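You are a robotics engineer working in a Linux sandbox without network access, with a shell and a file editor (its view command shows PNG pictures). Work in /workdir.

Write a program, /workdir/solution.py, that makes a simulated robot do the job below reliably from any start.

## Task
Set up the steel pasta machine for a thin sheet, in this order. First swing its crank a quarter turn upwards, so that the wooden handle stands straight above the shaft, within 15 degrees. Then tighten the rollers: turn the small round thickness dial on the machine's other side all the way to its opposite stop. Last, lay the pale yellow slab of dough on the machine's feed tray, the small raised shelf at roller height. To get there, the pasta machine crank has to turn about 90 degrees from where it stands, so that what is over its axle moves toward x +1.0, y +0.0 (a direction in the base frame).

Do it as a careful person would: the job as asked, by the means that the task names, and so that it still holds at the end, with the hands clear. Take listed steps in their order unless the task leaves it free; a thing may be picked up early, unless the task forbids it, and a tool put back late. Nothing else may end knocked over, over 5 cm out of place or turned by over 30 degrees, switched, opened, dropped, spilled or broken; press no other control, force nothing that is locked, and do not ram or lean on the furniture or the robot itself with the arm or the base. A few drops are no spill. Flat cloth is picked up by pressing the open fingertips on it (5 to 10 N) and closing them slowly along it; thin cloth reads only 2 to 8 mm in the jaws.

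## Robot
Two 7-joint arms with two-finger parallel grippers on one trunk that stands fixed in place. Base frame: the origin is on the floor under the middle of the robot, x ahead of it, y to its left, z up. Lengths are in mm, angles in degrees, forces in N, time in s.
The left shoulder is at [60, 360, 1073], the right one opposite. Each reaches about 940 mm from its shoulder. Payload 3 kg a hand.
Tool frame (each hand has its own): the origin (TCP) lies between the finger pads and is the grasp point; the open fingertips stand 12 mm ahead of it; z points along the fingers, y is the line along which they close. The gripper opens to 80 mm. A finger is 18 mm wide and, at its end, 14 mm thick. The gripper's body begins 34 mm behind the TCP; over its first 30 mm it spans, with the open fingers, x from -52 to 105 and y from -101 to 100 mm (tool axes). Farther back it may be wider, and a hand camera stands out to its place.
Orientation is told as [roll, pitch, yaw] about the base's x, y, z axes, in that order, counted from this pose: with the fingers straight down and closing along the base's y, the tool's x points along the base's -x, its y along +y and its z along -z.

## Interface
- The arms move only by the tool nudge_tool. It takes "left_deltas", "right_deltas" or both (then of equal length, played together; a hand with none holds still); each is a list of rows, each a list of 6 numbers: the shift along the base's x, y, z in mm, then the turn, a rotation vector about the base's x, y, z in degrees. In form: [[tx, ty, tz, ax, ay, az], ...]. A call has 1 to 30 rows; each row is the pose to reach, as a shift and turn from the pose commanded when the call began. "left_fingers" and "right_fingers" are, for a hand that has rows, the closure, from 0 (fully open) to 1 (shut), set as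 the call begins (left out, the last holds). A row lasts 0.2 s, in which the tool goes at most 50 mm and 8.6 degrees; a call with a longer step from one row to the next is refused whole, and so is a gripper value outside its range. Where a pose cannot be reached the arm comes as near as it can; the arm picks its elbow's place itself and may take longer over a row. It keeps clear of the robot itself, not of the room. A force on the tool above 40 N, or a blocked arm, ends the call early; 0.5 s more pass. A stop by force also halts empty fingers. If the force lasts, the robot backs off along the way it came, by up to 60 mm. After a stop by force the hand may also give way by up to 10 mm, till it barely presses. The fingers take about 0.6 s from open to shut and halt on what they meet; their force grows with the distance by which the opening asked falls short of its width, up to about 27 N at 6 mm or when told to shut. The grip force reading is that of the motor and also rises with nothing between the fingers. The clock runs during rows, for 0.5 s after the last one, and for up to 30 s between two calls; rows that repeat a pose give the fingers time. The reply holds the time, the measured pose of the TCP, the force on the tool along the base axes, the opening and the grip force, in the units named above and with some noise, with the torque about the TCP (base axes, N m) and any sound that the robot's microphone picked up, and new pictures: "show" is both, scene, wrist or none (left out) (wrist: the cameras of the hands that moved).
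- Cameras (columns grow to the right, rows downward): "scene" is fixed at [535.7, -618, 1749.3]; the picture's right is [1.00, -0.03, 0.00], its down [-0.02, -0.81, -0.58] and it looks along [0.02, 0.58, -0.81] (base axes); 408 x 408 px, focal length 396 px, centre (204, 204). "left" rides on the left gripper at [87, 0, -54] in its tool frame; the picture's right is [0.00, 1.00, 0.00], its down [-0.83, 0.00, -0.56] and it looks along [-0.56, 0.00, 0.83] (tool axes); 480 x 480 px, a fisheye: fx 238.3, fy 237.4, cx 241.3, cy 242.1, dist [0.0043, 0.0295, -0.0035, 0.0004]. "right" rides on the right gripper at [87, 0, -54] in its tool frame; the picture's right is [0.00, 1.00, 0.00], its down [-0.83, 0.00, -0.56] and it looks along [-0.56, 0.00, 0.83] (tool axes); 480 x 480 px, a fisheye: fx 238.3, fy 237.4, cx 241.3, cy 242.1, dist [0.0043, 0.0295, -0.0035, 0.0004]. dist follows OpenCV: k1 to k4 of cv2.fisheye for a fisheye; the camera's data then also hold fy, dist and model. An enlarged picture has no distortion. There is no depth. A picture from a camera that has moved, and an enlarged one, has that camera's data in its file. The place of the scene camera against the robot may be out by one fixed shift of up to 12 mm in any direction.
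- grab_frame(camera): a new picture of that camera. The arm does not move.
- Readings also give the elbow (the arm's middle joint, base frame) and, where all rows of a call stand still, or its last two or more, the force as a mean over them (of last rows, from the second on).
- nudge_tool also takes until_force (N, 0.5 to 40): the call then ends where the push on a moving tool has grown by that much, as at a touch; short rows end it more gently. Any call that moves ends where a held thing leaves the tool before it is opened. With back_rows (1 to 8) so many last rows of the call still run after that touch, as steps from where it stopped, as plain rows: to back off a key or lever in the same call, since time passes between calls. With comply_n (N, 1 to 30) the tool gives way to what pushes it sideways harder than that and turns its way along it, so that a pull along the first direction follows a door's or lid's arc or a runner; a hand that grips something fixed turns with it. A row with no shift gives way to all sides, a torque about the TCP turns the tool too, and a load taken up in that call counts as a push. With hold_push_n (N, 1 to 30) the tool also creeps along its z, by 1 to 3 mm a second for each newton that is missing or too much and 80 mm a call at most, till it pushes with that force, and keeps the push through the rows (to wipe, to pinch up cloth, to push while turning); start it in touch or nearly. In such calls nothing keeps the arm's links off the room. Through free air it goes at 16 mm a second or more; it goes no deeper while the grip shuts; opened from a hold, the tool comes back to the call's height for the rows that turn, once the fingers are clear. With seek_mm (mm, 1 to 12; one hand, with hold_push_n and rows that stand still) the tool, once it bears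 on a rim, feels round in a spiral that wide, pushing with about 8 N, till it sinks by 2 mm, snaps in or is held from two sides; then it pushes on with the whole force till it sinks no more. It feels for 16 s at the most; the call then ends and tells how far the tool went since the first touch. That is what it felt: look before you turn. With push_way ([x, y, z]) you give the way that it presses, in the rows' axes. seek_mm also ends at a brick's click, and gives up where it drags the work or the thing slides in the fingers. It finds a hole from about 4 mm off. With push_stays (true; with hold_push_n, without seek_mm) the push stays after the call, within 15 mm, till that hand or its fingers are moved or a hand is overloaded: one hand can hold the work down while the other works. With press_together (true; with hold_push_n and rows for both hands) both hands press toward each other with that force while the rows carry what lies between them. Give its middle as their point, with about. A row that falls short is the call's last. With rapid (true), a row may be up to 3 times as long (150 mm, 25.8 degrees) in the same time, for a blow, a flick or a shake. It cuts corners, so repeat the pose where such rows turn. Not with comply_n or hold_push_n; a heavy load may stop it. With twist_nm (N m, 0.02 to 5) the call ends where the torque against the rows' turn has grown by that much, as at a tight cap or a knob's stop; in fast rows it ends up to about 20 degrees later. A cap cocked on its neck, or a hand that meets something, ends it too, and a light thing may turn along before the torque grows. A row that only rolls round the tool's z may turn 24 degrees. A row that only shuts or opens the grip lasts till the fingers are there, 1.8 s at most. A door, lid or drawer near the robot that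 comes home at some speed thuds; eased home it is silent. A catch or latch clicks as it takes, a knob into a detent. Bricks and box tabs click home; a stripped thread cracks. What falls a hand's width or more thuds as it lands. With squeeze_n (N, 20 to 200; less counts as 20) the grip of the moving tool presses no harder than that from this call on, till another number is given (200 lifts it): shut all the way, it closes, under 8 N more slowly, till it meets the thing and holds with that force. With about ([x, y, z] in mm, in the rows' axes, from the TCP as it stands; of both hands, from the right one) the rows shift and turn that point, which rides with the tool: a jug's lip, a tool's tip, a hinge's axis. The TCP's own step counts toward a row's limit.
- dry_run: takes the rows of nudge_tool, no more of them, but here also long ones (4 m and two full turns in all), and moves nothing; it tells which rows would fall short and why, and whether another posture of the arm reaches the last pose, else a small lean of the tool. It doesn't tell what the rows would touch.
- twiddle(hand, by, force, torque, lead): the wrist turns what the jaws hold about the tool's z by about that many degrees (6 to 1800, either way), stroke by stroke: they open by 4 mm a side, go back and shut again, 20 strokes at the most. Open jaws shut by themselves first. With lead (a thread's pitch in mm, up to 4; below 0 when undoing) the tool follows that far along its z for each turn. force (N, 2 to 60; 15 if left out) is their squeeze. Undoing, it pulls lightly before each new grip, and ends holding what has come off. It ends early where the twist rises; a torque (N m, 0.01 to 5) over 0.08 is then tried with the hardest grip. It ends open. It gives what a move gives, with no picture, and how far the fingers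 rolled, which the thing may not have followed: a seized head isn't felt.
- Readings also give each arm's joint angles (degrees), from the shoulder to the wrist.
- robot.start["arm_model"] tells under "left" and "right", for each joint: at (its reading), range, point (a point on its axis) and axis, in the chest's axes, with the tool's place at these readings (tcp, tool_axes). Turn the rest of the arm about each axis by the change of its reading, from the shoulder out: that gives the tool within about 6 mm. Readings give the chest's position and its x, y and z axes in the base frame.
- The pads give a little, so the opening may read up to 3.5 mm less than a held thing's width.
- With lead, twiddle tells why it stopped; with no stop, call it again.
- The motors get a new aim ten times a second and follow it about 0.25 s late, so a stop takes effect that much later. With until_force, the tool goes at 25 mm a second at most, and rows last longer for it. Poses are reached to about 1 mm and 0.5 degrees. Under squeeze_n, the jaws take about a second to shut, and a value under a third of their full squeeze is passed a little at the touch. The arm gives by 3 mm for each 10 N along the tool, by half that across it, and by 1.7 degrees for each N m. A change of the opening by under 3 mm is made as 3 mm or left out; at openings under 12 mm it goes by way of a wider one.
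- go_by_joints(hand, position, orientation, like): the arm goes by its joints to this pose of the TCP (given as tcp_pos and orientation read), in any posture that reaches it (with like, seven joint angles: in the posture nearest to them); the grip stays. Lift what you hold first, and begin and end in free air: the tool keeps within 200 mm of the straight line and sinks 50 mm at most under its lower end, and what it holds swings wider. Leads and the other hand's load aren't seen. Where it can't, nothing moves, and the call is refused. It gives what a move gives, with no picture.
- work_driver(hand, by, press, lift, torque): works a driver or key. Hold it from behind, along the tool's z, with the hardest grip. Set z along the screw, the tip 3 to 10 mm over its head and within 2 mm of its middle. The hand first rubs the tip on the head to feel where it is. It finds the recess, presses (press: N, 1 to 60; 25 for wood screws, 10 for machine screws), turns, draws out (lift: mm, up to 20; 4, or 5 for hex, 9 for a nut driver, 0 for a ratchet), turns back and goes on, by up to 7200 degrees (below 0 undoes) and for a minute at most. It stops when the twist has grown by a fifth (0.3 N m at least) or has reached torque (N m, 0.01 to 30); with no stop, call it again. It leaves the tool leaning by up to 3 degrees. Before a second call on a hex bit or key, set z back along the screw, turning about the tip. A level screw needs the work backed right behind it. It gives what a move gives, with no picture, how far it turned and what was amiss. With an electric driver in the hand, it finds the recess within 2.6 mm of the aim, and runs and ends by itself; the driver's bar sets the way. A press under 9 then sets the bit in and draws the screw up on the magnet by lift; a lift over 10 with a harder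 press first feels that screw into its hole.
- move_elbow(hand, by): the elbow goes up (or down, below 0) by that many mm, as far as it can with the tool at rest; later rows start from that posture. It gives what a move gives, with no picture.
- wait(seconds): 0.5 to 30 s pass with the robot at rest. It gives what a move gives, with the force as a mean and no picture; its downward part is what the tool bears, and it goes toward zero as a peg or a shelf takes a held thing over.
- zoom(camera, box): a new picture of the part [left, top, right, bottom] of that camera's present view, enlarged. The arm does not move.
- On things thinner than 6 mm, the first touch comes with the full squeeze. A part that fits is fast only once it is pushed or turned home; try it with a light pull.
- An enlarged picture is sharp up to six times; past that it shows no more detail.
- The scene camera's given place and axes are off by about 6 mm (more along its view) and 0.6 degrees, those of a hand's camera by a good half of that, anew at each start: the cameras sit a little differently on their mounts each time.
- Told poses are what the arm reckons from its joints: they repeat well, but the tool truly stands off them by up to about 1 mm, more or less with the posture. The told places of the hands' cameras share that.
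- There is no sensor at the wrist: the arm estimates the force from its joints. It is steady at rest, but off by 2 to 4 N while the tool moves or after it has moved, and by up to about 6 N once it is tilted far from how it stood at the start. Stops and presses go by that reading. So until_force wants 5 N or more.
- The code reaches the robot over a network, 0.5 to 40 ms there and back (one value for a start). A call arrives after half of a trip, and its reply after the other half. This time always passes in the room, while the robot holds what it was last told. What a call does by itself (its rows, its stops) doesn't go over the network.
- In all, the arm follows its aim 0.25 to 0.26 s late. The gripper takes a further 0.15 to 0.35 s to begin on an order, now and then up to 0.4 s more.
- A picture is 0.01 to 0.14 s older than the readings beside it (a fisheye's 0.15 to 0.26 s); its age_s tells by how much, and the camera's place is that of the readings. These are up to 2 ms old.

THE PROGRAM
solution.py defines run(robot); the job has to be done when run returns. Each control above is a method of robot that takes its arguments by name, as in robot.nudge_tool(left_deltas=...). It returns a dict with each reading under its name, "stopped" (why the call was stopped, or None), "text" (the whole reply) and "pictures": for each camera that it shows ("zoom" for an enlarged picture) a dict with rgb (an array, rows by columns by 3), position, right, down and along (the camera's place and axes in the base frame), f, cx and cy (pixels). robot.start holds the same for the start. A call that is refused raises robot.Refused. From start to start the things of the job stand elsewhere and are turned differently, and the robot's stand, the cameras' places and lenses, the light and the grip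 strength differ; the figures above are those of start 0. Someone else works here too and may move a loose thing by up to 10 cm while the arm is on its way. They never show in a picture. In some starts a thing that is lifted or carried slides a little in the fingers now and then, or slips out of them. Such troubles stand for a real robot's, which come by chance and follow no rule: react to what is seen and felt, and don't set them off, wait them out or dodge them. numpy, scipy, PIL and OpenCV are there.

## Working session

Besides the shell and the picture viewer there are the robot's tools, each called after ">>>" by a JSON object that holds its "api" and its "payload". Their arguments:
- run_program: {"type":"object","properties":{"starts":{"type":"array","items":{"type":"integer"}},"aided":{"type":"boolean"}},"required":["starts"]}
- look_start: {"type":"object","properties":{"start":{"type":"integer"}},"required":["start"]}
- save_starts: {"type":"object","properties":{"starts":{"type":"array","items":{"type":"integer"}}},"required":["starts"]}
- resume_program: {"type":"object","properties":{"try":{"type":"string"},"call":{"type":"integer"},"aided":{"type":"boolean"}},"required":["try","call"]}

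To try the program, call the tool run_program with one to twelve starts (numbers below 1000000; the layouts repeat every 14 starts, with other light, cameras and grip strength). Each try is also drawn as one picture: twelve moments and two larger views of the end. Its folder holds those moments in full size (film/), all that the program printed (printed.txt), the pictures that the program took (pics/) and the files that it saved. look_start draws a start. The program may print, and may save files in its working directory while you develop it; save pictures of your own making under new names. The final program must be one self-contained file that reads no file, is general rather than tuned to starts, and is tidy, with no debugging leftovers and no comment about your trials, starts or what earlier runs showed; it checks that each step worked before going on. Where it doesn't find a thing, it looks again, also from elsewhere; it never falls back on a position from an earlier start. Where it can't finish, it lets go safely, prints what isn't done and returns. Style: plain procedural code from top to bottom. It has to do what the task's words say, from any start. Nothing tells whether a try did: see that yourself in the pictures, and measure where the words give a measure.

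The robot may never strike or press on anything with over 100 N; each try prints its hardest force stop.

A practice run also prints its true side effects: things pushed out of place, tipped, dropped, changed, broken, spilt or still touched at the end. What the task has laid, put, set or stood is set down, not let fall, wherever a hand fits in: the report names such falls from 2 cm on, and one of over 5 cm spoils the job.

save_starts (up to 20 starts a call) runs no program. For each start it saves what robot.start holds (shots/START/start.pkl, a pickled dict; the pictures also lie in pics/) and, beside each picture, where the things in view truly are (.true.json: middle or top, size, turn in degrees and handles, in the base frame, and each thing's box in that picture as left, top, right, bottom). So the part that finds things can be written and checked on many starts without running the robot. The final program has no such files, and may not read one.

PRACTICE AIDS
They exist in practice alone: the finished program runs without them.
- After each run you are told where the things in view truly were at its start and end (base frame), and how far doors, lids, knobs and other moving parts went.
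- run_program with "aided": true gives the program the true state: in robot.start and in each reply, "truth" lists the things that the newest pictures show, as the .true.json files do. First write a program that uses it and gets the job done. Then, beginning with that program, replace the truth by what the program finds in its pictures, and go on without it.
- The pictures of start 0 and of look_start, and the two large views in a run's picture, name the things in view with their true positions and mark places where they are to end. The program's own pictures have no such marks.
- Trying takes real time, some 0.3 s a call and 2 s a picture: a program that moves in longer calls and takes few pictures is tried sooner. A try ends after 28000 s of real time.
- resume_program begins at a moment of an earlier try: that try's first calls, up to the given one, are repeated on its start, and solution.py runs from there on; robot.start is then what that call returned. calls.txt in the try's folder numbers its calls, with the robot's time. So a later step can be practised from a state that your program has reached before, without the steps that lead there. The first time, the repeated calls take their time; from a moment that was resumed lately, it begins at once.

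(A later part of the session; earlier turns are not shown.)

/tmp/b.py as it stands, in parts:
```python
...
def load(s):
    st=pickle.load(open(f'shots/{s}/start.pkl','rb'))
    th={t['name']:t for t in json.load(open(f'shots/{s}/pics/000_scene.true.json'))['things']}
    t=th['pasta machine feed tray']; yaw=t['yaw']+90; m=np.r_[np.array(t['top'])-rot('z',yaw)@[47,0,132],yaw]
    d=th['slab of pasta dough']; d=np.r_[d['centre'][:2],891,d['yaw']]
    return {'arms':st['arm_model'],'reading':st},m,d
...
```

```bash
cd /workdir && ls . src runs && cat src/a_head.py && cat src/c_plan.py
```

```text
.:
dev.py
exp1.py
mont.py
pics
runs
shots
solution.py
src
start0
v

runs:
002_start0
003_start1
004_start0
005_start0
005_start11
005_start12
005_start13
005_start3
005_start4

src:
a_head.py
c_plan.py
"""Set up the pasta machine: crank upright, thickness dial to its other stop, dough on the feed tray.

Places on the machine are given in its own frame, in mm: the origin lies on the counter under the
gap between the rollers, u points toward the feed tray, v toward the dial and z up.
"""
import itertools

import cv2
import numpy as np
from scipy import ndimage
from scipy.spatial.transform import Rotation

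HANDS = ("left", "right")
DOWN = np.diag([-1.0, 1.0, -1.0])      # tool axes at orientation [0, 0, 0]
PARK = {"left": np.array([370.0, 300.0, 1240.0]), "right": np.array([370.0, -320.0, 1240.0])}
COUNTER_HEIGHTS = (880, 840, 920, 800, 960, 760)

CRANK_SHAFT = np.array([-13.0, -148.0, 100.0])    # level with the middle of the handle
CRANK_RADIUS = 70.0
HANDLE_WIDTH = 22.0
DIAL_FACE = np.array([13.0, 115.5, 100.0])
DIAL_GRIP = np.array([13.0, 117.0, 100.0])
DIAL_WIDTH = 34.0
TRAY = np.array([48.5, 0.0, 132.0])
DOUGH_SIZE = np.array([85.0, 60.0, 16.0])


class Failed(Exception):
    """A step cannot be finished."""


# ---------------------------------------------------------------- geometry

def rot(axis, degrees):
    return Rotation.from_euler(axis, degrees, degrees=True).as_matrix()


def wrap(degrees):
    return (degrees + 180.0) % 360.0 - 180.0


def to_base(machine, points):
    """Points of the machine's frame in the base frame; machine is [x, y, z, yaw]."""
    return np.asarray(points, float) @ rot("z", machine[3]).T + machine[:3]


def to_machine(machine, points):
    return (np.asarray(points, float) - machine[:3]) @ rot("z", machine[3])


def handle_place(angle):
    """Middle of the wooden handle; the crank's angle is 0 toward the robot and 90 upright."""
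    return CRANK_SHAFT + rot("y", angle) @ [-CRANK_RADIUS, 0.0, 0.0]


def line(a, b, count):
    return np.linspace(np.array(a, float), np.array(b, float), count)


# ---------------------------------------------------------------- planning

def arm_frames(model, joints):
    """Joint points, joint axes, TCP and tool axes (chest frame) for rows of joint angles."""
    turn = np.tile(np.eye(3), (len(joints), 1, 1))
    shift = np.zeros((len(joints), 3))
    points, axes = [], []
    for i, (point, axis) in enumerate(zip(model["point"], model["axis"])):
        points.append(turn @ point + shift)
        axes.append(turn @ axis)
        step = Rotation.from_rotvec(axes[-1] * (joints[:, i:i + 1] - model["at"][i]), degrees=True).as_matrix()
        shift = np.einsum("nij,nj->ni", step, shift - points[-1]) + points[-1]
        turn = step @ turn
    return np.stack(points, 1), np.stack(axes, 1), turn @ model["tcp"] + shift, turn @ np.transpose(model["tool_axes"])


def track(model, joints, places, axes):
    """Move rows of joint angles toward their tool poses by damped least squares."""
    low, high = np.transpose(model["range"])
    for _ in range(3):
        points, joint_axes, tcp, tool = arm_frames(model, joints)
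        error = np.hstack([(places - tcp) / 300, Rotation.from_matrix(axes @ tool.transpose(0, 2, 1)).as_rotvec()])
        jacobian = np.concatenate([np.cross(joint_axes, tcp[:, None] - points) / 300, joint_axes], 2)
        normal = jacobian.transpose(0, 2, 1) @ jacobian + 1e-3 * np.eye(6)
        step = np.degrees(jacobian @ np.linalg.solve(normal, error[..., None]))[..., 0]
        joints = np.clip(joints + np.clip(step, -15, 15), low, high)
    return joints, points, 300 * np.linalg.norm(error, axis=1)


def machine_corners(crank):
    """Points along those edges of the machine that the hand could meet."""
    edges = [line(handle_place(crank) + [0, -22, 11], handle_place(crank) + [0, 26, 11], 3)]
    for side in (-1, 1):
        edges += [line([-48, 97 * side, 136], [48, 97 * side, 136], 5), line([9, 75 * side, 144], [90, 75 * side, 144], 4),
                  line([-48, 97 * side, 20], [-48, 97 * side, 110], 4), line([48, 97 * side, 20], [48, 97 * side, 110], 4)]
    edges += [line([u, -75, 132], [u, 75, 132], 4) for u in (-48, 9, 90)]
    return np.vstack(edges)


def clearance(machine, corners, tcp, tool, joint_points):
    """Room in mm between the arm and the machine, the counter and what may stand or hang around."""
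    local = np.einsum("nki,nij->nkj", to_base(machine, corners)[None] - tcp[:, None], tool)
    room = []
    for low, high in (([-52, -101, -130], [45, 101, -34]), ([45, -25, -110], [105, 25, -34])):
        room.append(np.maximum(low - local, local - high).max(2).min(1))
    body = [[x, y, z] for x in (-52, 45) for y in (-101, 101) for z in (-34, -110)] + [[105, 0, -38], [105, 0, -80]]
    body = to_machine(machine, np.einsum("nij,kj->nki", tool, body) + tcp[:, None])
    elbow, wrist, tail = joint_points[:, 3], joint_points[:, 5], tcp - 250 * tool[:, :, 2]
    links = to_machine(machine, np.stack([elbow, (elbow + wrist) / 2, wrist, tail, tcp - 150 * tool[:, :, 2]], 1))
    room.append(np.linalg.norm(links[:, :, None] - corners, axis=3).min((1, 2)) - 75)
    wall = max(410, to_machine(machine, joint_points[0, 0])[1] + 150)
    for points, radius, floor in ((body, 0, 12), (links, 55, 45)):
        u, v, z = points.transpose(2, 0, 1)
        beside = np.where(v > 110, 28, floor)
        room += [(z - np.maximum(floor, beside)).min(1) - radius,
                 (wall - v).min(1) - radius,
                 np.linalg.norm(np.maximum([wall - 105 - v, 388 - z, -160 - u], 0), axis=0).min(1) - radius,
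                 np.maximum(190 - u, z - 215).min(1) - radius]
    return np.min(room, 0)


def route_costs(world, hand, machine, crank, routes):
    """For routes (equally long lists of tool poses): 0 if the arm follows with ease, over 100 if it cannot."""
    model, reading = world["arms"][hand], world["reading"]
    chest = np.array(reading["chest position"])
    low, high = np.transpose(model["range"])
    corners = machine_corners(crank)
    places = np.array([[pose[0] for pose in [tool_pose(world, hand)] + route] for route in routes])
    axes = np.array([[pose[1] for pose in [tool_pose(world, hand)] + route] for route in routes])
    joints = np.tile(reading[hand + "_joint angles"], (len(routes), 1))
    costs = np.zeros(len(routes))
    for k in range(places.shape[1] - 1):
        shift = places[:, k + 1] - places[:, k]
        turn = Rotation.from_matrix(axes[:, k + 1] @ axes[:, k].transpose(0, 2, 1)).as_rotvec()
        count = int(max(np.linalg.norm(shift, axis=1).max() / 60, np.linalg.norm(turn, axis=1).max() / 0.25)) + 1
        for part in np.arange(1, count + 1) / count:
            tcp = places[:, k] + part * shift
            tool = Rotation.from_rotvec(part * turn).as_matrix() @ axes[:, k]
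            joints, points, miss = track(model, joints, tcp - chest, tool)
            limit = np.minimum(joints - low, high - joints).min(1)
            slack = 719 - np.linalg.norm(points[:, 5] - points[:, 0], axis=1)
            room = clearance(machine, corners, tcp, tool, points + chest) if k else np.full(len(routes), 99.0)
            costs = np.maximum(costs, 1000 * (miss > 6) + 100 * (room < 0) + 4 * np.maximum(8 - room, 0)
                               + 3 * np.maximum(18 - limit, 0) + 2 * np.maximum(22 - slack, 0))
    return costs


def best_plan(world, machine, crank, plans, what):
    """The plan (a dict with hand, route and cost) that is best once reach and room are counted."""
    for hand in HANDS:
        own = [plan for plan in plans if plan["hand"] == hand]
        if own:
            for plan, cost in zip(own, route_costs(world, hand, machine, crank, [plan["route"] for plan in own])):
                plan["strain"] = cost
    plans = [plan for plan in plans if plan["strain"] < 100]
    if not plans:
        raise Failed(f"no arm can get at {what}")
    return min(plans, key=lambda plan: plan["cost"] + plan["strain"])


def backed(pose, distance):
    return pose[0] - distance * pose[1][:, 2], pose[1]


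def at_height(machine, pose, height):
    return np.r_[pose[0][:2], max(pose[0][2], machine[2] + height)], pose[1]


def side_grip(machine, point, plan, swing):
    """Tool pose at a point on the machine's side: leaning outward, and swung about the rollers' direction."""
    axes = rot("z", machine[3]) @ rot("y", swing) @ rot("x", plan["lean"]) @ rot("z", plan["spin"]) @ DOWN
    return to_base(machine, point), axes


def way_in(machine, hand, plan, grip):
    """Poses from the parked hand to one that looks at the machine from above, then on to a grip on its side."""
    side = -np.sign(plan["lean"])
    facing = rot("z", machine[3])
    above = to_base(machine, [-130, 50 * side, 280]), facing @ DOWN
    halfway = to_base(machine, [-90, 60 * side, 260]), facing @ rot("z", plan["spin"] / 2) @ DOWN
    ready = backed(grip, 70)
    leaning = to_base(machine, [to_machine(machine, ready[0])[0] - 15, 80 * side, 192]), ready[1]
    return [(PARK[hand], DOWN), above, halfway, leaning, ready]


def plan_crank(world, machine, angle):
    plans = []
    for hand, lean, first, sweep, spin in itertools.product(
            HANDS, (10, 25, 40), (-50, -40, -25, -10), (46, 31), (90, -90, -270)):
        plan = {"hand": hand, "lean": lean, "spin": spin, "first": first, "sweep": sweep}
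        grips = [side_grip(machine, handle_place(a), plan, swing) for a, swing in (
            (angle, first), ((angle + 90) / 2, first + sweep), (90 - sweep, first), (90, first + sweep))]
        plan["route"] = way_in(machine, hand, plan, grips[0]) + grips + [backed(grips[-1], 70)]
        plan["cost"] = 0.2 * abs(lean - 25) + 0.1 * abs(first + 30) + 0.5 * (46 - sweep) + 25 * (spin == -90) + 10 * (spin == -270)
        plans.append(plan)
    return best_plan(world, machine, -90, plans, "the crank")


def plan_dial(world, machine):
    plans = []
    for hand, lean, first, sweep, spin in itertools.product(
            HANDS, (-32, -38, -44, -50, -58), (-45, -35, -25, -15, 0), (62, 47, 37, 27), (-90, 270)):
        plan = {"hand": hand, "lean": lean, "spin": spin, "first": first, "sweep": sweep}
        grips = [side_grip(machine, DIAL_GRIP, plan, swing) for swing in (first, first + sweep, first)]
        plan["route"] = way_in(machine, hand, plan, grips[0]) + grips
        plan["cost"] = 0.3 * abs(lean + 44) + 0.1 * abs(first + sweep / 2) + 0.5 * (62 - sweep) + 10 * (spin == 270)
        plans.append(plan)
    return best_plan(world, machine, 90, plans, "the dial")


def top_grip(place, floor, heading, lean):
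    """Tool pose over a place with the fingertips just above a floor, leaning about the line of closing."""
    tips = 12 * np.cos(np.radians(lean)) + 9 * abs(np.sin(np.radians(lean)))
    return np.r_[place[:2], floor + tips + 1.5], rot("z", heading) @ rot("y", lean) @ DOWN


def plan_dough(world, machine, dough, hands=HANDS):
    """Plan to take the dough ([x, y, floor, heading of its length]) and to lay it on the tray."""
    plans = []
    tray = to_base(machine, TRAY)
    for hand, half_turns, lean, laid in itertools.product(
            hands, (-1, 0, 1), (0, -10, -18, 10, 20, 30, 38), range(-90, 91, 15)):
        heading = wrap(2 * dough[3]) / 2 + 180 * half_turns
        end = heading + wrap(2 * (machine[3] + laid - heading)) / 2
        end += 180 * np.sign(laid) * (abs(laid) == 90 and np.sign(end - heading) != np.sign(laid))
        take, lay = top_grip(dough, dough[2], heading, lean), top_grip(tray, tray[2], end, lean)
        high = at_height(machine, take, 215)
        halfway = (PARK[hand] + high[0]) / 2, rot("z", heading / 2) @ DOWN
        over = np.r_[lay[0][:2], lay[0][2] + 45], lay[1]
        beside = to_base(machine, [0, 0.6 * np.clip(to_machine(machine, dough[:3])[1], -170, 170), 215]), lay[1]
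        route = [(PARK[hand], DOWN), halfway, high, take, high, beside, over, lay, over]
        depth = np.hypot(DOUGH_SIZE[0] * np.cos(np.radians(laid)), DOUGH_SIZE[1] * np.sin(np.radians(laid)))
        cost = 0.2 * abs(lean) + 5 * abs(half_turns) + 1.5 * max(depth - 64, 0) + 0.02 * abs(end - heading)
        plans.append({"hand": hand, "lean": lean, "heading": heading, "end": end, "route": route, "cost": cost})
    return best_plan(world, machine, 90, plans, "the dough and the tray")
```

```bash
cd /workdir && cat dev.py mont.py exp1.py /tmp/a.py /tmp/b.py; cat solution.py
```

```text
import numpy as np, cv2, json, pickle, glob
from PIL import Image
def loadpic(path):
    d=json.load(open(path[:-4]+'.json')); d['rgb']=np.array(Image.open(path).convert('RGB')); return d
def project(c,P):
    Q=(np.asarray(P,float)-np.asarray(c['position']))@np.array([c['right'],c['down'],c['along']]).T
    x,y,z=Q[...,0],Q[...,1],Q[...,2]
    if c.get('model')=='fisheye':
        r=np.hypot(x,y)+1e-9; t=np.arctan2(r,z); k=c['dist']; t2=t*t
        s=t*(1+t2*(k[0]+t2*(k[1]+t2*(k[2]+t2*k[3]))))/r
    else: s=1/np.maximum(z,1e-3)
    return np.stack([c['cx']+c['f']*x*s,c['cy']+c.get('fy',c['f'])*y*s],-1)
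def ortho(c,o,ex,ey,xr,yr,s=4,grid=10):
    xs=np.arange(xr[0],xr[1],1/s); ys=np.arange(yr[0],yr[1],1/s)
    P=np.asarray(o,float)+xs[None,:,None]*np.array(ex)+ys[:,None,None]*np.array(ey)
    uv=project(c,P).astype(np.float32)
    im=cv2.remap(c['rgb'],uv[...,0]-0.5,uv[...,1]-0.5,cv2.INTER_CUBIC)
    if grid:
        ov=im.copy()
        for x in range(int(np.ceil(xr[0]/grid))*grid,int(xr[1]),grid):
            X=int((x-xr[0])*s); cv2.line(ov,(X,0),(X,im.shape[0]),(0,255,255),1)
            if x%(2*grid)==0: cv2.putText(im,str(x),(X+1,12),0,.4,(255,0,0),1)
        for y in range(int(np.ceil(yr[0]/grid))*grid,int(yr[1]),grid):
            Y=int((y-yr[0])*s); cv2.line(ov,(0,Y),(im.shape[1],Y),(0,255,255),1)
            cv2.putText(im,str(y),(0,Y-1),0,.4,(255,0,0),1)
        im=cv2.addWeighted(im,.75,ov,.25,0)
    return im
def save(n,ims,cols=None):
    if not isinstance(ims,list): ims=[ims]
    cols=cols or len(ims); H=max(i.shape[0] for i in ims); W=max(i.shape[1] for i in ims)
    out=np.zeros((H*((len(ims)+cols-1)//cols),W*cols,3),np.uint8)
    for k,i in enumerate(ims): out[H*(k//cols):H*(k//cols)+i.shape[0],W*(k%cols):W*(k%cols)+i.shape[1]]=i
    Image.fromarray(out).save(n)
import sys
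from PIL import Image,ImageDraw
def mont(files,out,W=640,cols=3):
    rows=(len(files)+cols-1)//cols
    im=Image.new('RGB',(W*cols,W*rows))
    for i,f in enumerate(files):
        p=Image.open(f).convert('RGB') if isinstance(f,str) else Image.fromarray(f)
        s=W/max(p.size); p=p.resize((int(p.size[0]*s),int(p.size[1]*s)),Image.BICUBIC)
        ImageDraw.Draw(p).text((5,5),f[-34:] if isinstance(f,str) else str(i),fill=(255,0,0))
        im.paste(p,((i%cols)*W,(i//cols)*W))
    im.save(out)
if __name__=='__main__':
    mont(sys.argv[4:],sys.argv[1],int(sys.argv[2]),int(sys.argv[3]))
import numpy as np, pickle
from scipy.spatial.transform import Rotation as Rot
R0=np.diag([-1.,1,-1])
def ori2R(o): return Rot.from_euler('xyz',o,degrees=True).as_matrix()@R0
def Rz(a): return Rot.from_euler('z',a,degrees=True).as_matrix()
def Ry(a): return Rot.from_euler('y',a,degrees=True).as_matrix()
def Rx(a): return Rot.from_euler('x',a,degrees=True).as_matrix()
def run(robot):
    S={'r':robot.start}; log=[]
    O=np.array([750.,-20,880])
    def pose(h): return np.array(S['r'][h+'_tcp_pos']),ori2R(S['r'][h+'_orientation'])
    def show(h,tag):
        r=S['r']; log.append((tag,{k:v for k,v in r.items() if k!='pictures'}))
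        tr={t['name'][-5:]:(t.get('now'),t.get('centre')) for t in r.get('truth',[]) if 'pasta' in t['name'] and 'tray' not in t['name']}
        print(tag,r['t'],np.round(np.array(r[h+'_tcp_pos'])-O,1),r[h+'_orientation'],'F',r[h+'_ft_force'],'T',r[h+'_wrist_torque'],'w',r[h+'_gripper_width'],r[h+'_grip_force'],r['stopped'],tr,[l for l in r['text'].split('\n') if 'reach' in l or 'sound' in l or 'heard' in l])
    def path(h,poses,base=None,tag='',**kw):
        p0,Ra=base or pose(h)
        rows=[list(np.r_[p-p0,Rot.from_matrix(R@Ra.T).as_rotvec(degrees=True)]) for p,R in poses]
        if 'f' in kw: kw[h+'_fingers']=kw.pop('f')
        S['r']=robot.nudge_tool(**{h+'_deltas':rows},**kw); show(h,tag)
    def goto(h,p,R,step=30,**kw):
        p0,Ra=pose(h); rv=Rot.from_matrix(R@Ra.T).as_rotvec(degrees=True); d=np.array(p)-p0
        n=int(max(np.linalg.norm(d)/step,np.linalg.norm(rv)/6,1))+1
        path(h,[(p0+d*(i+1)/n,Rot.from_rotvec(rv*(i+1)/n,degrees=True).as_matrix()@Ra) for i in range(n)],**kw)
    def grip(h,f,**kw):
        path(h,[pose(h)]*4,f=f,tag='grip',**kw)
    # crank
    h='right'
    R=Ry(-40)@R0@Rz(90)
    if R[1,0]>0: R=R@Rz(180)
    hp=lambda a:O+np.array([-13-70*np.cos(np.radians(a)),-150,100+70*np.sin(np.radians(a))])
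    goto(h,hp(0)-100*R[:,2],R,tag='pre',f=.4,show='wrist')
    goto(h,hp(0)+2*R[:,2],R,step=12,tag='at',show='wrist')
    grip(h,1,squeeze_n=20,show='wrist')
    for a0 in range(0,90,30):
        path(h,[(hp(a),R) for a in range(a0+5,a0+31,5)],base=(hp(a0),R),tag='arc',show='wrist')
    grip(h,.4,show='wrist')
    goto(h,hp(90)-100*R[:,2],R,tag='out',show='wrist')
    goto(h,[550,-350,1200],R0,tag='away')
    # dial
    h='left'
    D=O+[13,110,100]
    Rd=lambda phi:Ry(phi)@Rx(-40)@Rz(-90)@R0
    goto(h,D-90*Rd(-30)[:,2],Rd(-30),tag='pre',f=.35,show='wrist')
    goto(h,D,Rd(-30),step=12,tag='at',show='wrist')
    for k in range(4):
        grip(h,1,squeeze_n=200,show='wrist')
        for a0 in (-30,0):
            path(h,[(D,Rd(a)) for a in range(a0+3,a0+31,3)],base=(D,Rd(a0)),tag='turn',show='wrist',twist_nm=.6)
            if S['r']['stopped']: break
        stop=S['r']['stopped']
        grip(h,.35)
        if stop: break
        path(h,[(D,Rd(a)) for a in range(24,-31,-6)],tag='back',show='wrist')
    p,R=pose(h)
    goto(h,p-90*R[:,2],R,tag='out',show='wrist')
    goto(h,[550,250,1200],R0,tag='away')
    h='right'
    G=np.array([685,-400,904.]);R=Ry(-25)@R0
    goto(h,G+[0,0,100],R,tag='pre',f=0,show='wrist')
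    goto(h,G+[0,0,10],R,tag='down')
    goto(h,G+[0,0,-8],R,step=2,until_force=6,tag='touch')
    goto(h,pose(h)[0]+[0,0,2],R,tag='up')
    for w in (66,62,59,56,53):
        grip(h,1-w/80,squeeze_n=20,show='wrist')
    p=pose(h)[0]
    goto(h,p+[0,0,170],R,tag='lift',show='wrist')
    goto(h,O+[48,0,190],R,tag='carry',show='wrist')
    goto(h,O+[48,0,132+p[2]-891+8],R,tag='low')
    goto(h,O+[48,0,132+p[2]-891-6],R,step=2,until_force=5,tag='touch',show='wrist')
    grip(h,0)
    goto(h,O+[0,0,250],R,tag='up',show='both')
    pickle.dump(log,open('log.pkl','wb'))
import pickle,json,time
exec(open('src/a_head.py').read()+open('src/c_plan.py').read())
def tool_pose(world,hand):
    r=world['reading']; return np.array(r[hand+'_tcp_pos']),Rotation.from_euler('xyz',r[hand+'_orientation'],degrees=True).as_matrix()@DOWN
# compare with log
st=pickle.load(open('shots/0/start.pkl','rb')); log=pickle.load(open('runs/004_start0/log.pkl','rb'))
for hand in HANDS:
    q=np.array([st[hand+'_joint angles']]); last=tool_pose({'reading':st},hand)
    for tag,r in log:
        p=tool_pose({'reading':r},hand)
        if np.linalg.norm(p[0]-last[0])<2 and np.abs(p[1]-last[1]).max()<.02: continue
        rv=Rotation.from_matrix(p[1]@last[1].T).as_rotvec()
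        for t in np.arange(1,9)/8: q,_,m=track(st['arm_model'][hand],q,(last[0]+t*(p[0]-last[0])-[0,0,1073])[None],(Rotation.from_rotvec(t*rv).as_matrix()@last[1])[None])
        last=p
        if tag in('pre','away','carry','out'): print(hand,tag,np.round(q[0]-r[hand+'_joint angles']))
for s in range(14):
    st=pickle.load(open(f'shots/{s}/start.pkl','rb'))
    th={t['name']:t for t in json.load(open(f'shots/{s}/pics/000_scene.true.json'))['things']}
    t=th['pasta machine feed tray']; yaw=t['yaw']+90; m=np.r_[np.array(t['top'])-rot('z',yaw)@[47,0,132],yaw]
    d=th['slab of pasta dough']; d=np.r_[d['centre'][:2],891,d['yaw']]
    w={'arms':st['arm_model'],'reading':st}
    t0=time.time(); out=[]
    for f in (lambda:plan_crank(w,m,0),lambda:plan_dial(w,m),lambda:plan_dough(w,m,d)):
        try: p=f(); out.append(' '.join(str(v if isinstance(v,str) else round(v)) for k,v in p.items() if k!='route'))
        except Failed as e: out.append(str(e))
    print(s,' | '.join(out),round(time.time()-t0,1))
import pickle,json,time
exec(open('src/a_head.py').read()+open('src/c_plan.py').read().replace("    return np.min(room, 0)","    if V: print(np.round(to_machine(machine,tcp[0])),np.round(np.array(room)[:,0]))\n    return np.min(room, 0)").replace("            costs = np.max","            if V: print('      ',k,np.round(joints[0]),np.round([miss[0],limit[0],slack[0]]))\n            costs = np.max"))
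def tool_pose(world,hand):
    r=world['reading']; return np.array(r[hand+'_tcp_pos']),Rotation.from_euler('xyz',r[hand+'_orientation'],degrees=True).as_matrix()@DOWN
def load(s):
    st=pickle.load(open(f'shots/{s}/start.pkl','rb'))
    th={t['name']:t for t in json.load(open(f'shots/{s}/pics/000_scene.true.json'))['things']}
    t=th['pasta machine feed tray']; yaw=t['yaw']+90; m=np.r_[np.array(t['top'])-rot('z',yaw)@[47,0,132],yaw]
    d=th['slab of pasta dough']; d=np.r_[d['centre'][:2],891,d['yaw']]
    return {'arms':st['arm_model'],'reading':st},m,d
V=1
import sys; w,m,d=load(int(sys.argv[1]))
plan={'lean':-44,'spin':-90}
grips=[side_grip(m,DIAL_GRIP,plan,s) for s in (-30,30)]
print(route_costs(w,'left',m,90,[way_in(m,'left',plan,grips[0])+grips]))
import numpy as np, pickle
from scipy.spatial.transform import Rotation as Rot
R0=np.diag([-1.,1,-1])
def ori2R(o): return Rot.from_euler('xyz',o,degrees=True).as_matrix()@R0
def Rz(a): return Rot.from_euler('z',a,degrees=True).as_matrix()
def Ry(a): return Rot.from_euler('y',a,degrees=True).as_matrix()
def Rx(a): return Rot.from_euler('x',a,degrees=True).as_matrix()
def run(robot):
    S={'r':robot.start}; log=[]
    O=np.array([750.,-20,880])
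    def pose(h): return np.array(S['r'][h+'_tcp_pos']),ori2R(S['r'][h+'_orientation'])
    def show(h,tag):
        r=S['r']; log.append((tag,{k:v for k,v in r.items() if k!='pictures'}))
        tr={t['name'][-5:]:(t.get('tilt'),t.get('centre')) for t in r.get('truth',[]) if 'dough' in t['name']}
        print(tag,r['t'],np.round(np.array(r[h+'_tcp_pos'])-O,1),r[h+'_orientation'],'F',r[h+'_ft_force'],'T',r[h+'_wrist_torque'],'w',r[h+'_gripper_width'],r[h+'_grip_force'],r['stopped'],tr,[l for l in r['text'].split('\n') if 'reach' in l or 'sound' in l or 'heard' in l])
    def path(h,poses,base=None,tag='',**kw):
        p0,Ra=base or pose(h)
        rows=[list(np.r_[p-p0,Rot.from_matrix(R@Ra.T).as_rotvec(degrees=True)]) for p,R in poses]
        if 'f' in kw: kw[h+'_fingers']=kw.pop('f')
        S['r']=robot.nudge_tool(**{h+'_deltas':rows},**kw); show(h,tag)
    def goto(h,p,R,step=30,**kw):
        p0,Ra=pose(h); rv=Rot.from_matrix(R@Ra.T).as_rotvec(degrees=True); d=np.array(p)-p0
        n=int(max(np.linalg.norm(d)/step,np.linalg.norm(rv)/6,1))+1
        path(h,[(p0+d*(i+1)/n,Rot.from_rotvec(rv*(i+1)/n,degrees=True).as_matrix()@Ra) for i in range(n)],**kw)
    def grip(h,f,**kw):
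        path(h,[pose(h)]*4,f=f,tag='grip',**kw)
    h='right'
    def dough():
        return [t for t in S['r']['truth'] if 'dough' in t['name']][0]
    G=np.array(dough()['centre'])+[0,0,5.];R=Ry(-15)@R0
    O=np.array([t for t in S['r']['truth'] if 'tray' in t['name']][0]['top'])-[47,0,132]
    for dz in (150,110,80,60,45,30,30):
        goto(h,G+[0,0,dz],R,tag='pre',f=0,show='wrist')
        G=np.array(dough()['centre'])+[0,0,5.]
    goto(h,G+[0,0,-8],R,step=2,until_force=6,tag='touch')
    goto(h,pose(h)[0]+[0,0,2],R,tag='up')
    for w in (66,63,60,57,54):
        grip(h,1-w/80,squeeze_n=20)
    p=pose(h)[0]
    goto(h,p+[0,0,100],R,tag='lift',show='wrist')
    goto(h,p+[0,0,195],R,tag='lift',show='wrist')
    q=pose(h)[0]
    for k in (1,2,3,4):
        goto(h,q+(O+[48,0,220]-q)*k/4,R,tag='carry',show='wrist')
    goto(h,O+[48,0,132+p[2]-891+8],R,tag='low')
    goto(h,O+[48,0,132+p[2]-891-6],R,step=2,until_force=5,tag='touch',show='wrist')
    grip(h,0)
    goto(h,O+[0,0,250],R,tag='up',show='both')
```

```bash
cd /workdir && python mont.py v/m1.png 400 4 shots/0/pics/000_scene.png shots/0/pics/000_left.png shots/0/pics/000_right.png shots/5/pics/000_scene.png shots/5/pics/000_left.png shots/5/pics/000_right.png shots/7/pics/000_scene.png shots/7/pics/000_left.png shots/7/pics/000_right.png shots/3/pics/000_scene.png shots/3/pics/000_left.png shots/3/pics/000_right.png; ls runs/002_start0/pics runs/004_start0/pics | head -150; cat shots/0/pics/000_scene.true.json | head -c 2500
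```

```text
runs/002_start0/pics:
000_left.json
000_left.png
000_right.json
000_right.png
000_scene.json
000_scene.png
001_zoom.json
001_zoom.png
003_left.json
003_left.png
004_zoom.json
004_zoom.png
007_left.json
007_left.png
008_zoom.json
008_zoom.png
010_left.json
010_left.png
011_zoom.json
011_zoom.png
015_right.json
015_right.png
016_zoom.json
016_zoom.png
019_right.json
019_right.png
020_zoom.json
020_zoom.png
022_right.json
022_right.png
023_zoom.json
023_zoom.png

runs/004_start0/pics:
000_left.json
000_left.png
000_right.json
000_right.png
000_scene.json
000_scene.png
001_right.json
001_right.png
002_right.json
002_right.png
004_right.json
004_right.png
005_right.json
005_right.png
006_right.json
006_right.png
008_right.json
008_right.png
009_right.json
009_right.png
010_right.json
010_right.png
013_left.json
013_left.png
015_left.json
015_left.png
016_left.json
016_left.png
017_left.json
017_left.png
019_left.json
019_left.png
021_left.json
021_left.png
023_left.json
023_left.png
024_left.json
024_left.png
025_left.json
025_left.png
028_left.json
028_left.png
029_left.json
029_left.png
031_left.json
031_left.png
032_left.json
032_left.png
035_left.json
035_left.png
036_left.json
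036_left.png
038_left.json
038_left.png
039_left.json
039_left.png
042_left.json
042_left.png
043_left.json
043_left.png
046_right.json
046_right.png
051_right.json
051_right.png
053_right.json
053_right.png
054_right.json
054_right.png
055_right.json
055_right.png
056_right.json
056_right.png
058_right.json
058_right.png
059_right.json
059_right.png
062_right.json
062_right.png
064_right.json
064_right.png
064_scene.json
064_scene.png
{"time_s": 0.0, "things": [{"name": "pasta machine crank", "centre": [717.0, -64.0, 980.0], "handles": [[667.0, -166.0, 980.0]], "moves": "turns", "axis": [0.0, 1.0, 0.0], "pivot": [737.0, -118.0, 980.0], "now": 90.0, "shut_open": [0.0, 360.0], "box": [253, 159, 290, 246]}, {"name": "pasta machine thickness dial", "centre": [762.0, -6.0, 980.0], "handles": [[763.0, 95.0, 980.0]], "moves": "turns", "axis": [0.0, -1.0, 0.0], "pivot": [763.0, 77.0, 980.0], "now": 180.0, "shut_open": [0.0, 180.0], "box": [282, 144, 295, 200]}, {"name": "slab of pasta dough", "centre": [685.0, -400.0, 899.0], "size": [85.0, 60.0, 16.0], "yaw": 180.0, "tilt": 0, "foot_top_z": [891.0, 907.0], "box": [256, 338, 297, 369]}, {"name": "pasta machine feed tray", "top": [797.0, -20.0, 1012.0], "size": [120.0, 76.0], "yaw": -90.0}, {"name": "pasta machine", "centre": [692.0, -20.0, 952.0], "size": [200.0, 295.0, 144.0], "yaw": -90.0, "tilt": 0, "foot_top_z": [880.0, 1024.0], "box": [202, 145, 333, 241]}]}
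```

View /workdir/v/m1.png

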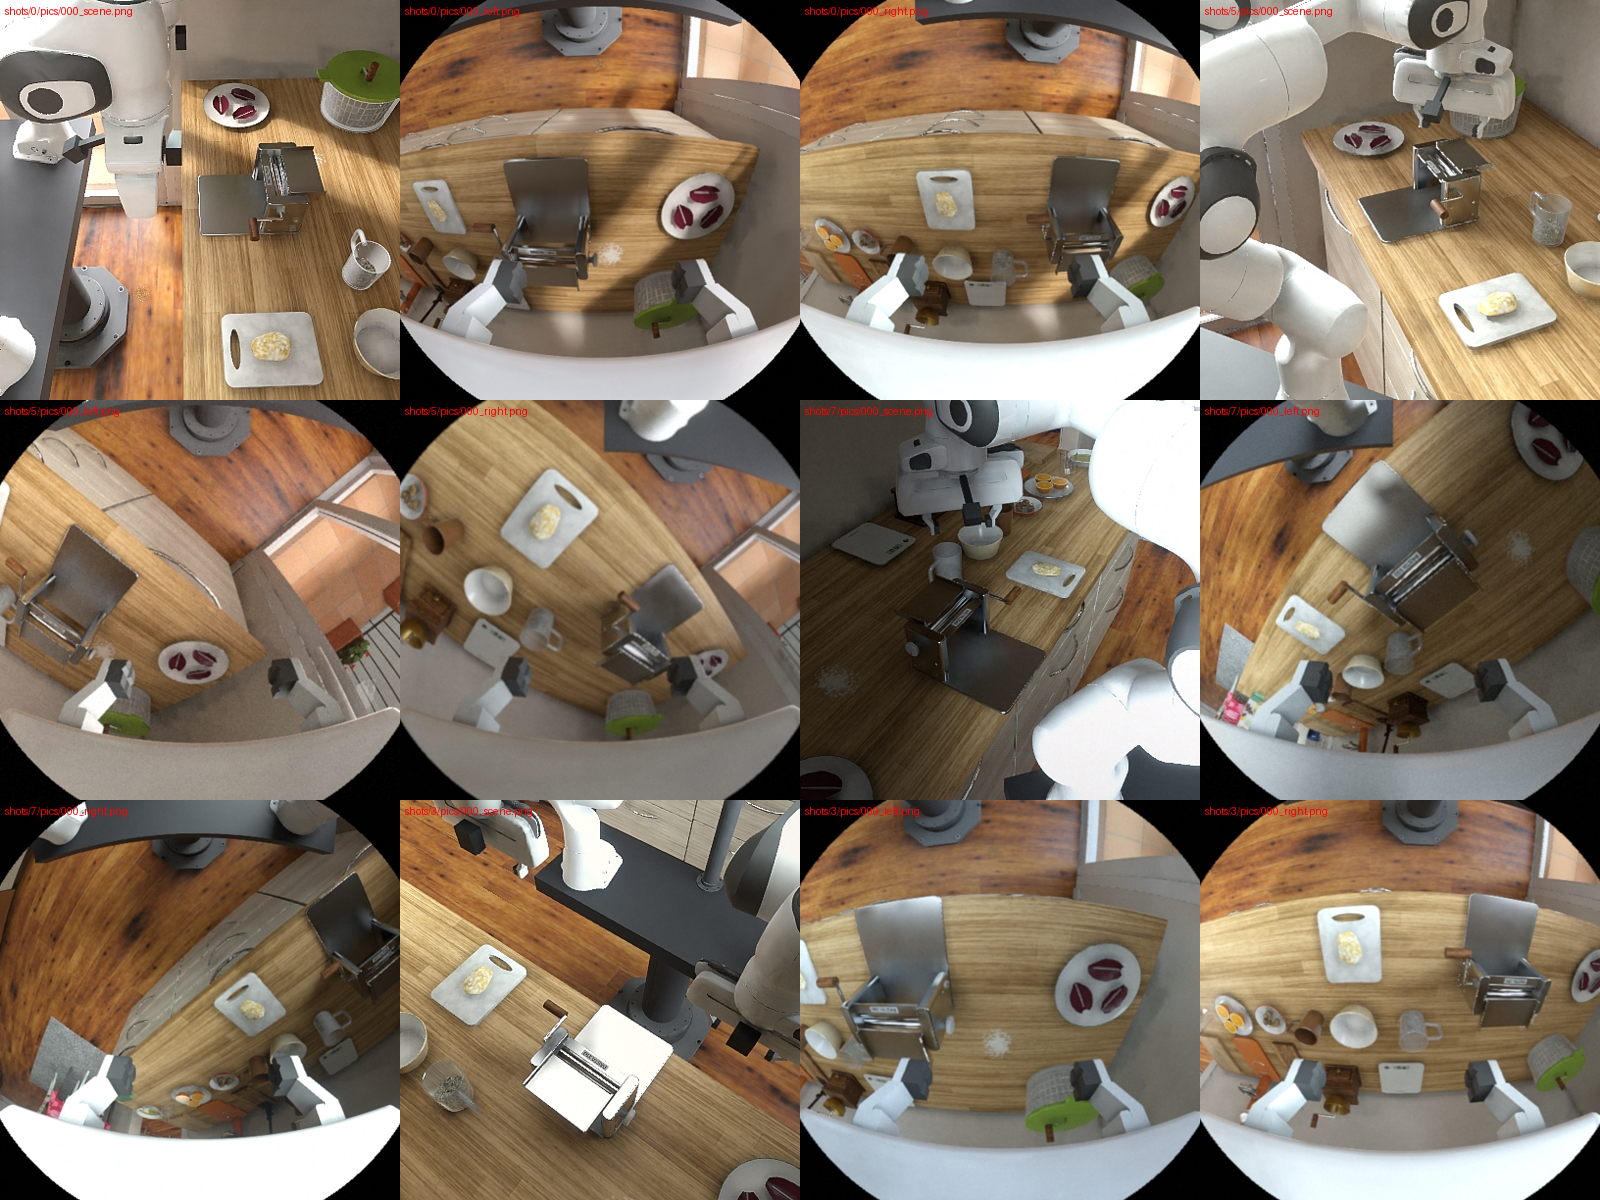

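```bash
cd /workdir && python /tmp/b.py 7 | tail -42; python - <<'E'
import pickle,numpy as np
st=pickle.load(open('shots/7/start.pkl','rb'))
m=st['arm_model']['left']
for k,v in m.items(): print(k,np.round(v,2).tolist())
print(st['chest position'],st['chest axes'])
E
```

```text
       1 [-29. -53.   8. 146.   6.  86.   9.] [  0.  28. 352.]
[-130.   50.  280.] [133. 162. 234. 286. 259. 154. 268. 330. 192. 187. 265.]
       1 [-34. -52.   5. 149.   4.  83.  13.] [  0.  25. 368.]
[-120.   53.  275.] [128. 167. 226. 281. 250. 145. 239. 325. 180. 180. 255.]
       2 [-32. -50.   2. 149.   2.  81.   3.] [  0.  25. 367.]
[-110.   55.  270.] [123. 160. 219. 276. 244. 140. 213. 320. 170. 174. 245.]
       2 [-29. -49.  -1. 149.  -1.  80.  -7.] [  0.  25. 366.]
[-100.   57.  265.] [120. 155. 212. 271. 244. 139. 191. 315. 160. 168. 235.]
       2 [-26. -47.  -4. 149.  -3.  78. -17.] [  0.  25. 364.]
[-90.  60. 260.] [131. 150. 205. 266. 247. 143. 172. 310. 151. 163. 225.]
       2 [-23. -45.  -6. 148.  -5.  77. -27.] [  0.  26. 362.]
[-80.  63. 249.] [127. 146. 191. 243. 240. 139. 162. 297. 132. 143. 233.]
       3 [-21. -49. -11. 154.  -5.  67. -36.] [  0.  20. 394.]
[-69.  67. 237.] [129. 129. 175. 215. 235. 138. 156. 280. 110. 122. 238.]
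       3 [-19. -53. -17. 159.  -6.  57. -47.] [  0.  15. 423.]
[-59.  70. 226.] [109. 109. 157. 189. 221. 140. 153. 260.  86.  98. 239.]
       3 [-16. -56. -25. 164.  -6.  47. -59.] [  0.  10. 448.]
[-48.  73. 215.] [ 88.  88. 138. 165. 210. 144. 153. 237.  57.  63. 236.]
       3 [-12. -58. -34. 167.  -6.  39. -72.] [  0.   7. 466.]
[-38.  77. 203.] [ 67.  67. 119. 135. 202. 149. 141. 212.  23.  29. 228.]
       3 [ -6. -60. -46. 168.  -6.  33. -86.] [  0.   6. 474.]
[-27.  80. 192.] [ 50.  50. 101. 108. 199. 156. 126. 185. -14.  10. 216.]
       3 [   0.  -63.  -58.  168.   -7.   30. -101.] [  0.   6. 471.]
[-20. 123. 168.] [ 62.  62. 107.  83. 156. 148. 119. 161. -15.  10. 209.]
       4 [  -1.  -62.  -66.  165.   -8.   33. -108.] [  0.   9. 458.]
[-12. 166. 144.] [ 74.  90. 126.  59. 113. 138. 111. 137. -19.  34. 201.]
       4 [  -1.  -61.  -73.  162.  -10.   36. -114.] [  0.  12. 439.]
[  0. 141. 122.] [ 39.  73.  93.  37. 138. 170.  99. 115. -29.  55. 189.]
       5 [   6.  -58.  -77.  163.  -10.   28. -114.] [  0.  11. 444.]
[ 13. 117. 100.] [  5.  54.  62.  16. 162. 203.  86.  93. -37.  78. 176.]
       5 [  14.  -55.  -81.  163.   -9.   21. -115.] [  0.  11. 445.]
[ 13. 117. 100.] [ 10.  58.  66.  29. 162. 209.  79. 103. -22.  63. 155.]
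       6 [  15.  -51.  -79.  158.   -5.   31. -107.] [  0.  16. 417.]
[ 13. 117. 100.] [ 18.  58.  68.  27. 162. 221.  76. 107. -10.  54. 133.]
       6 [  18.  -46.  -79.  152.   -2.   42. -100.] [  0.  22. 385.]
[ 13. 117. 100.] [ 20.  60.  68.  27. 162. 221.  65. 107.   3.  23. 103.]
       6 [ 23. -42. -81. 146.   2.  53. -95.] [  0.  28. 352.]
[ 13. 117. 100.] [ 15.  54.  66.  29. 162. 209.  45. 103.  14.  -6.  66.]
       6 [ 30. -38. -87. 140.   5.  63. -89.] [  0.  34. 318.]
[ 13. 117. 100.] [ 13.  60.  63.  16. 162. 203.  32.  93.  23. -22.  32.]
       6 [ 39. -36. -94. 133.   8.  73. -83.] [  0.  41. 285.]
[299.52360088]
at [-21.35, -38.0, -3.73, 126.2, -2.12, 91.76, -24.37]
range [[-164.0, 164.0], [-99.0, 99.0], [-164.0, 164.0], [6.0, 174.0], [-164.0, 164.0], [-33.0, 179.0], [-209.0, 119.0]]
point [[60.0, 360.0, 0.0], [60.0, 360.0, 0.0], [-121.2, 289.1, 249.0], [-62.7, 317.8, 299.7], [283.2, 478.1, 393.8], [283.2, 478.1, 393.8], [363.5, 514.1, 286.8]]
axis [[0.0, 0.0, -1.0], [-0.36, 0.93, 0.0], [0.57, 0.22, -0.79], [-0.41, 0.91, -0.04], [-0.91, -0.41, -0.03], [-0.41, 0.91, -0.0], [-0.0, 0.0, 1.0]]Traceback (most recent call last):
  File "<stdin>", line 4, in <module>
    return _wrapfunc(a, 'round', decimals=decimals, out=out)
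    return _wrapit(obj, method, *args, **kwds)
    result = getattr(arr, method)(*args, **kwds)
numpy._core._exceptions._UFuncOutputCastingError: Cannot cast ufunc 'multiply' output from dtype('float64') to dtype('bool') with casting rule 'same_kind'
```

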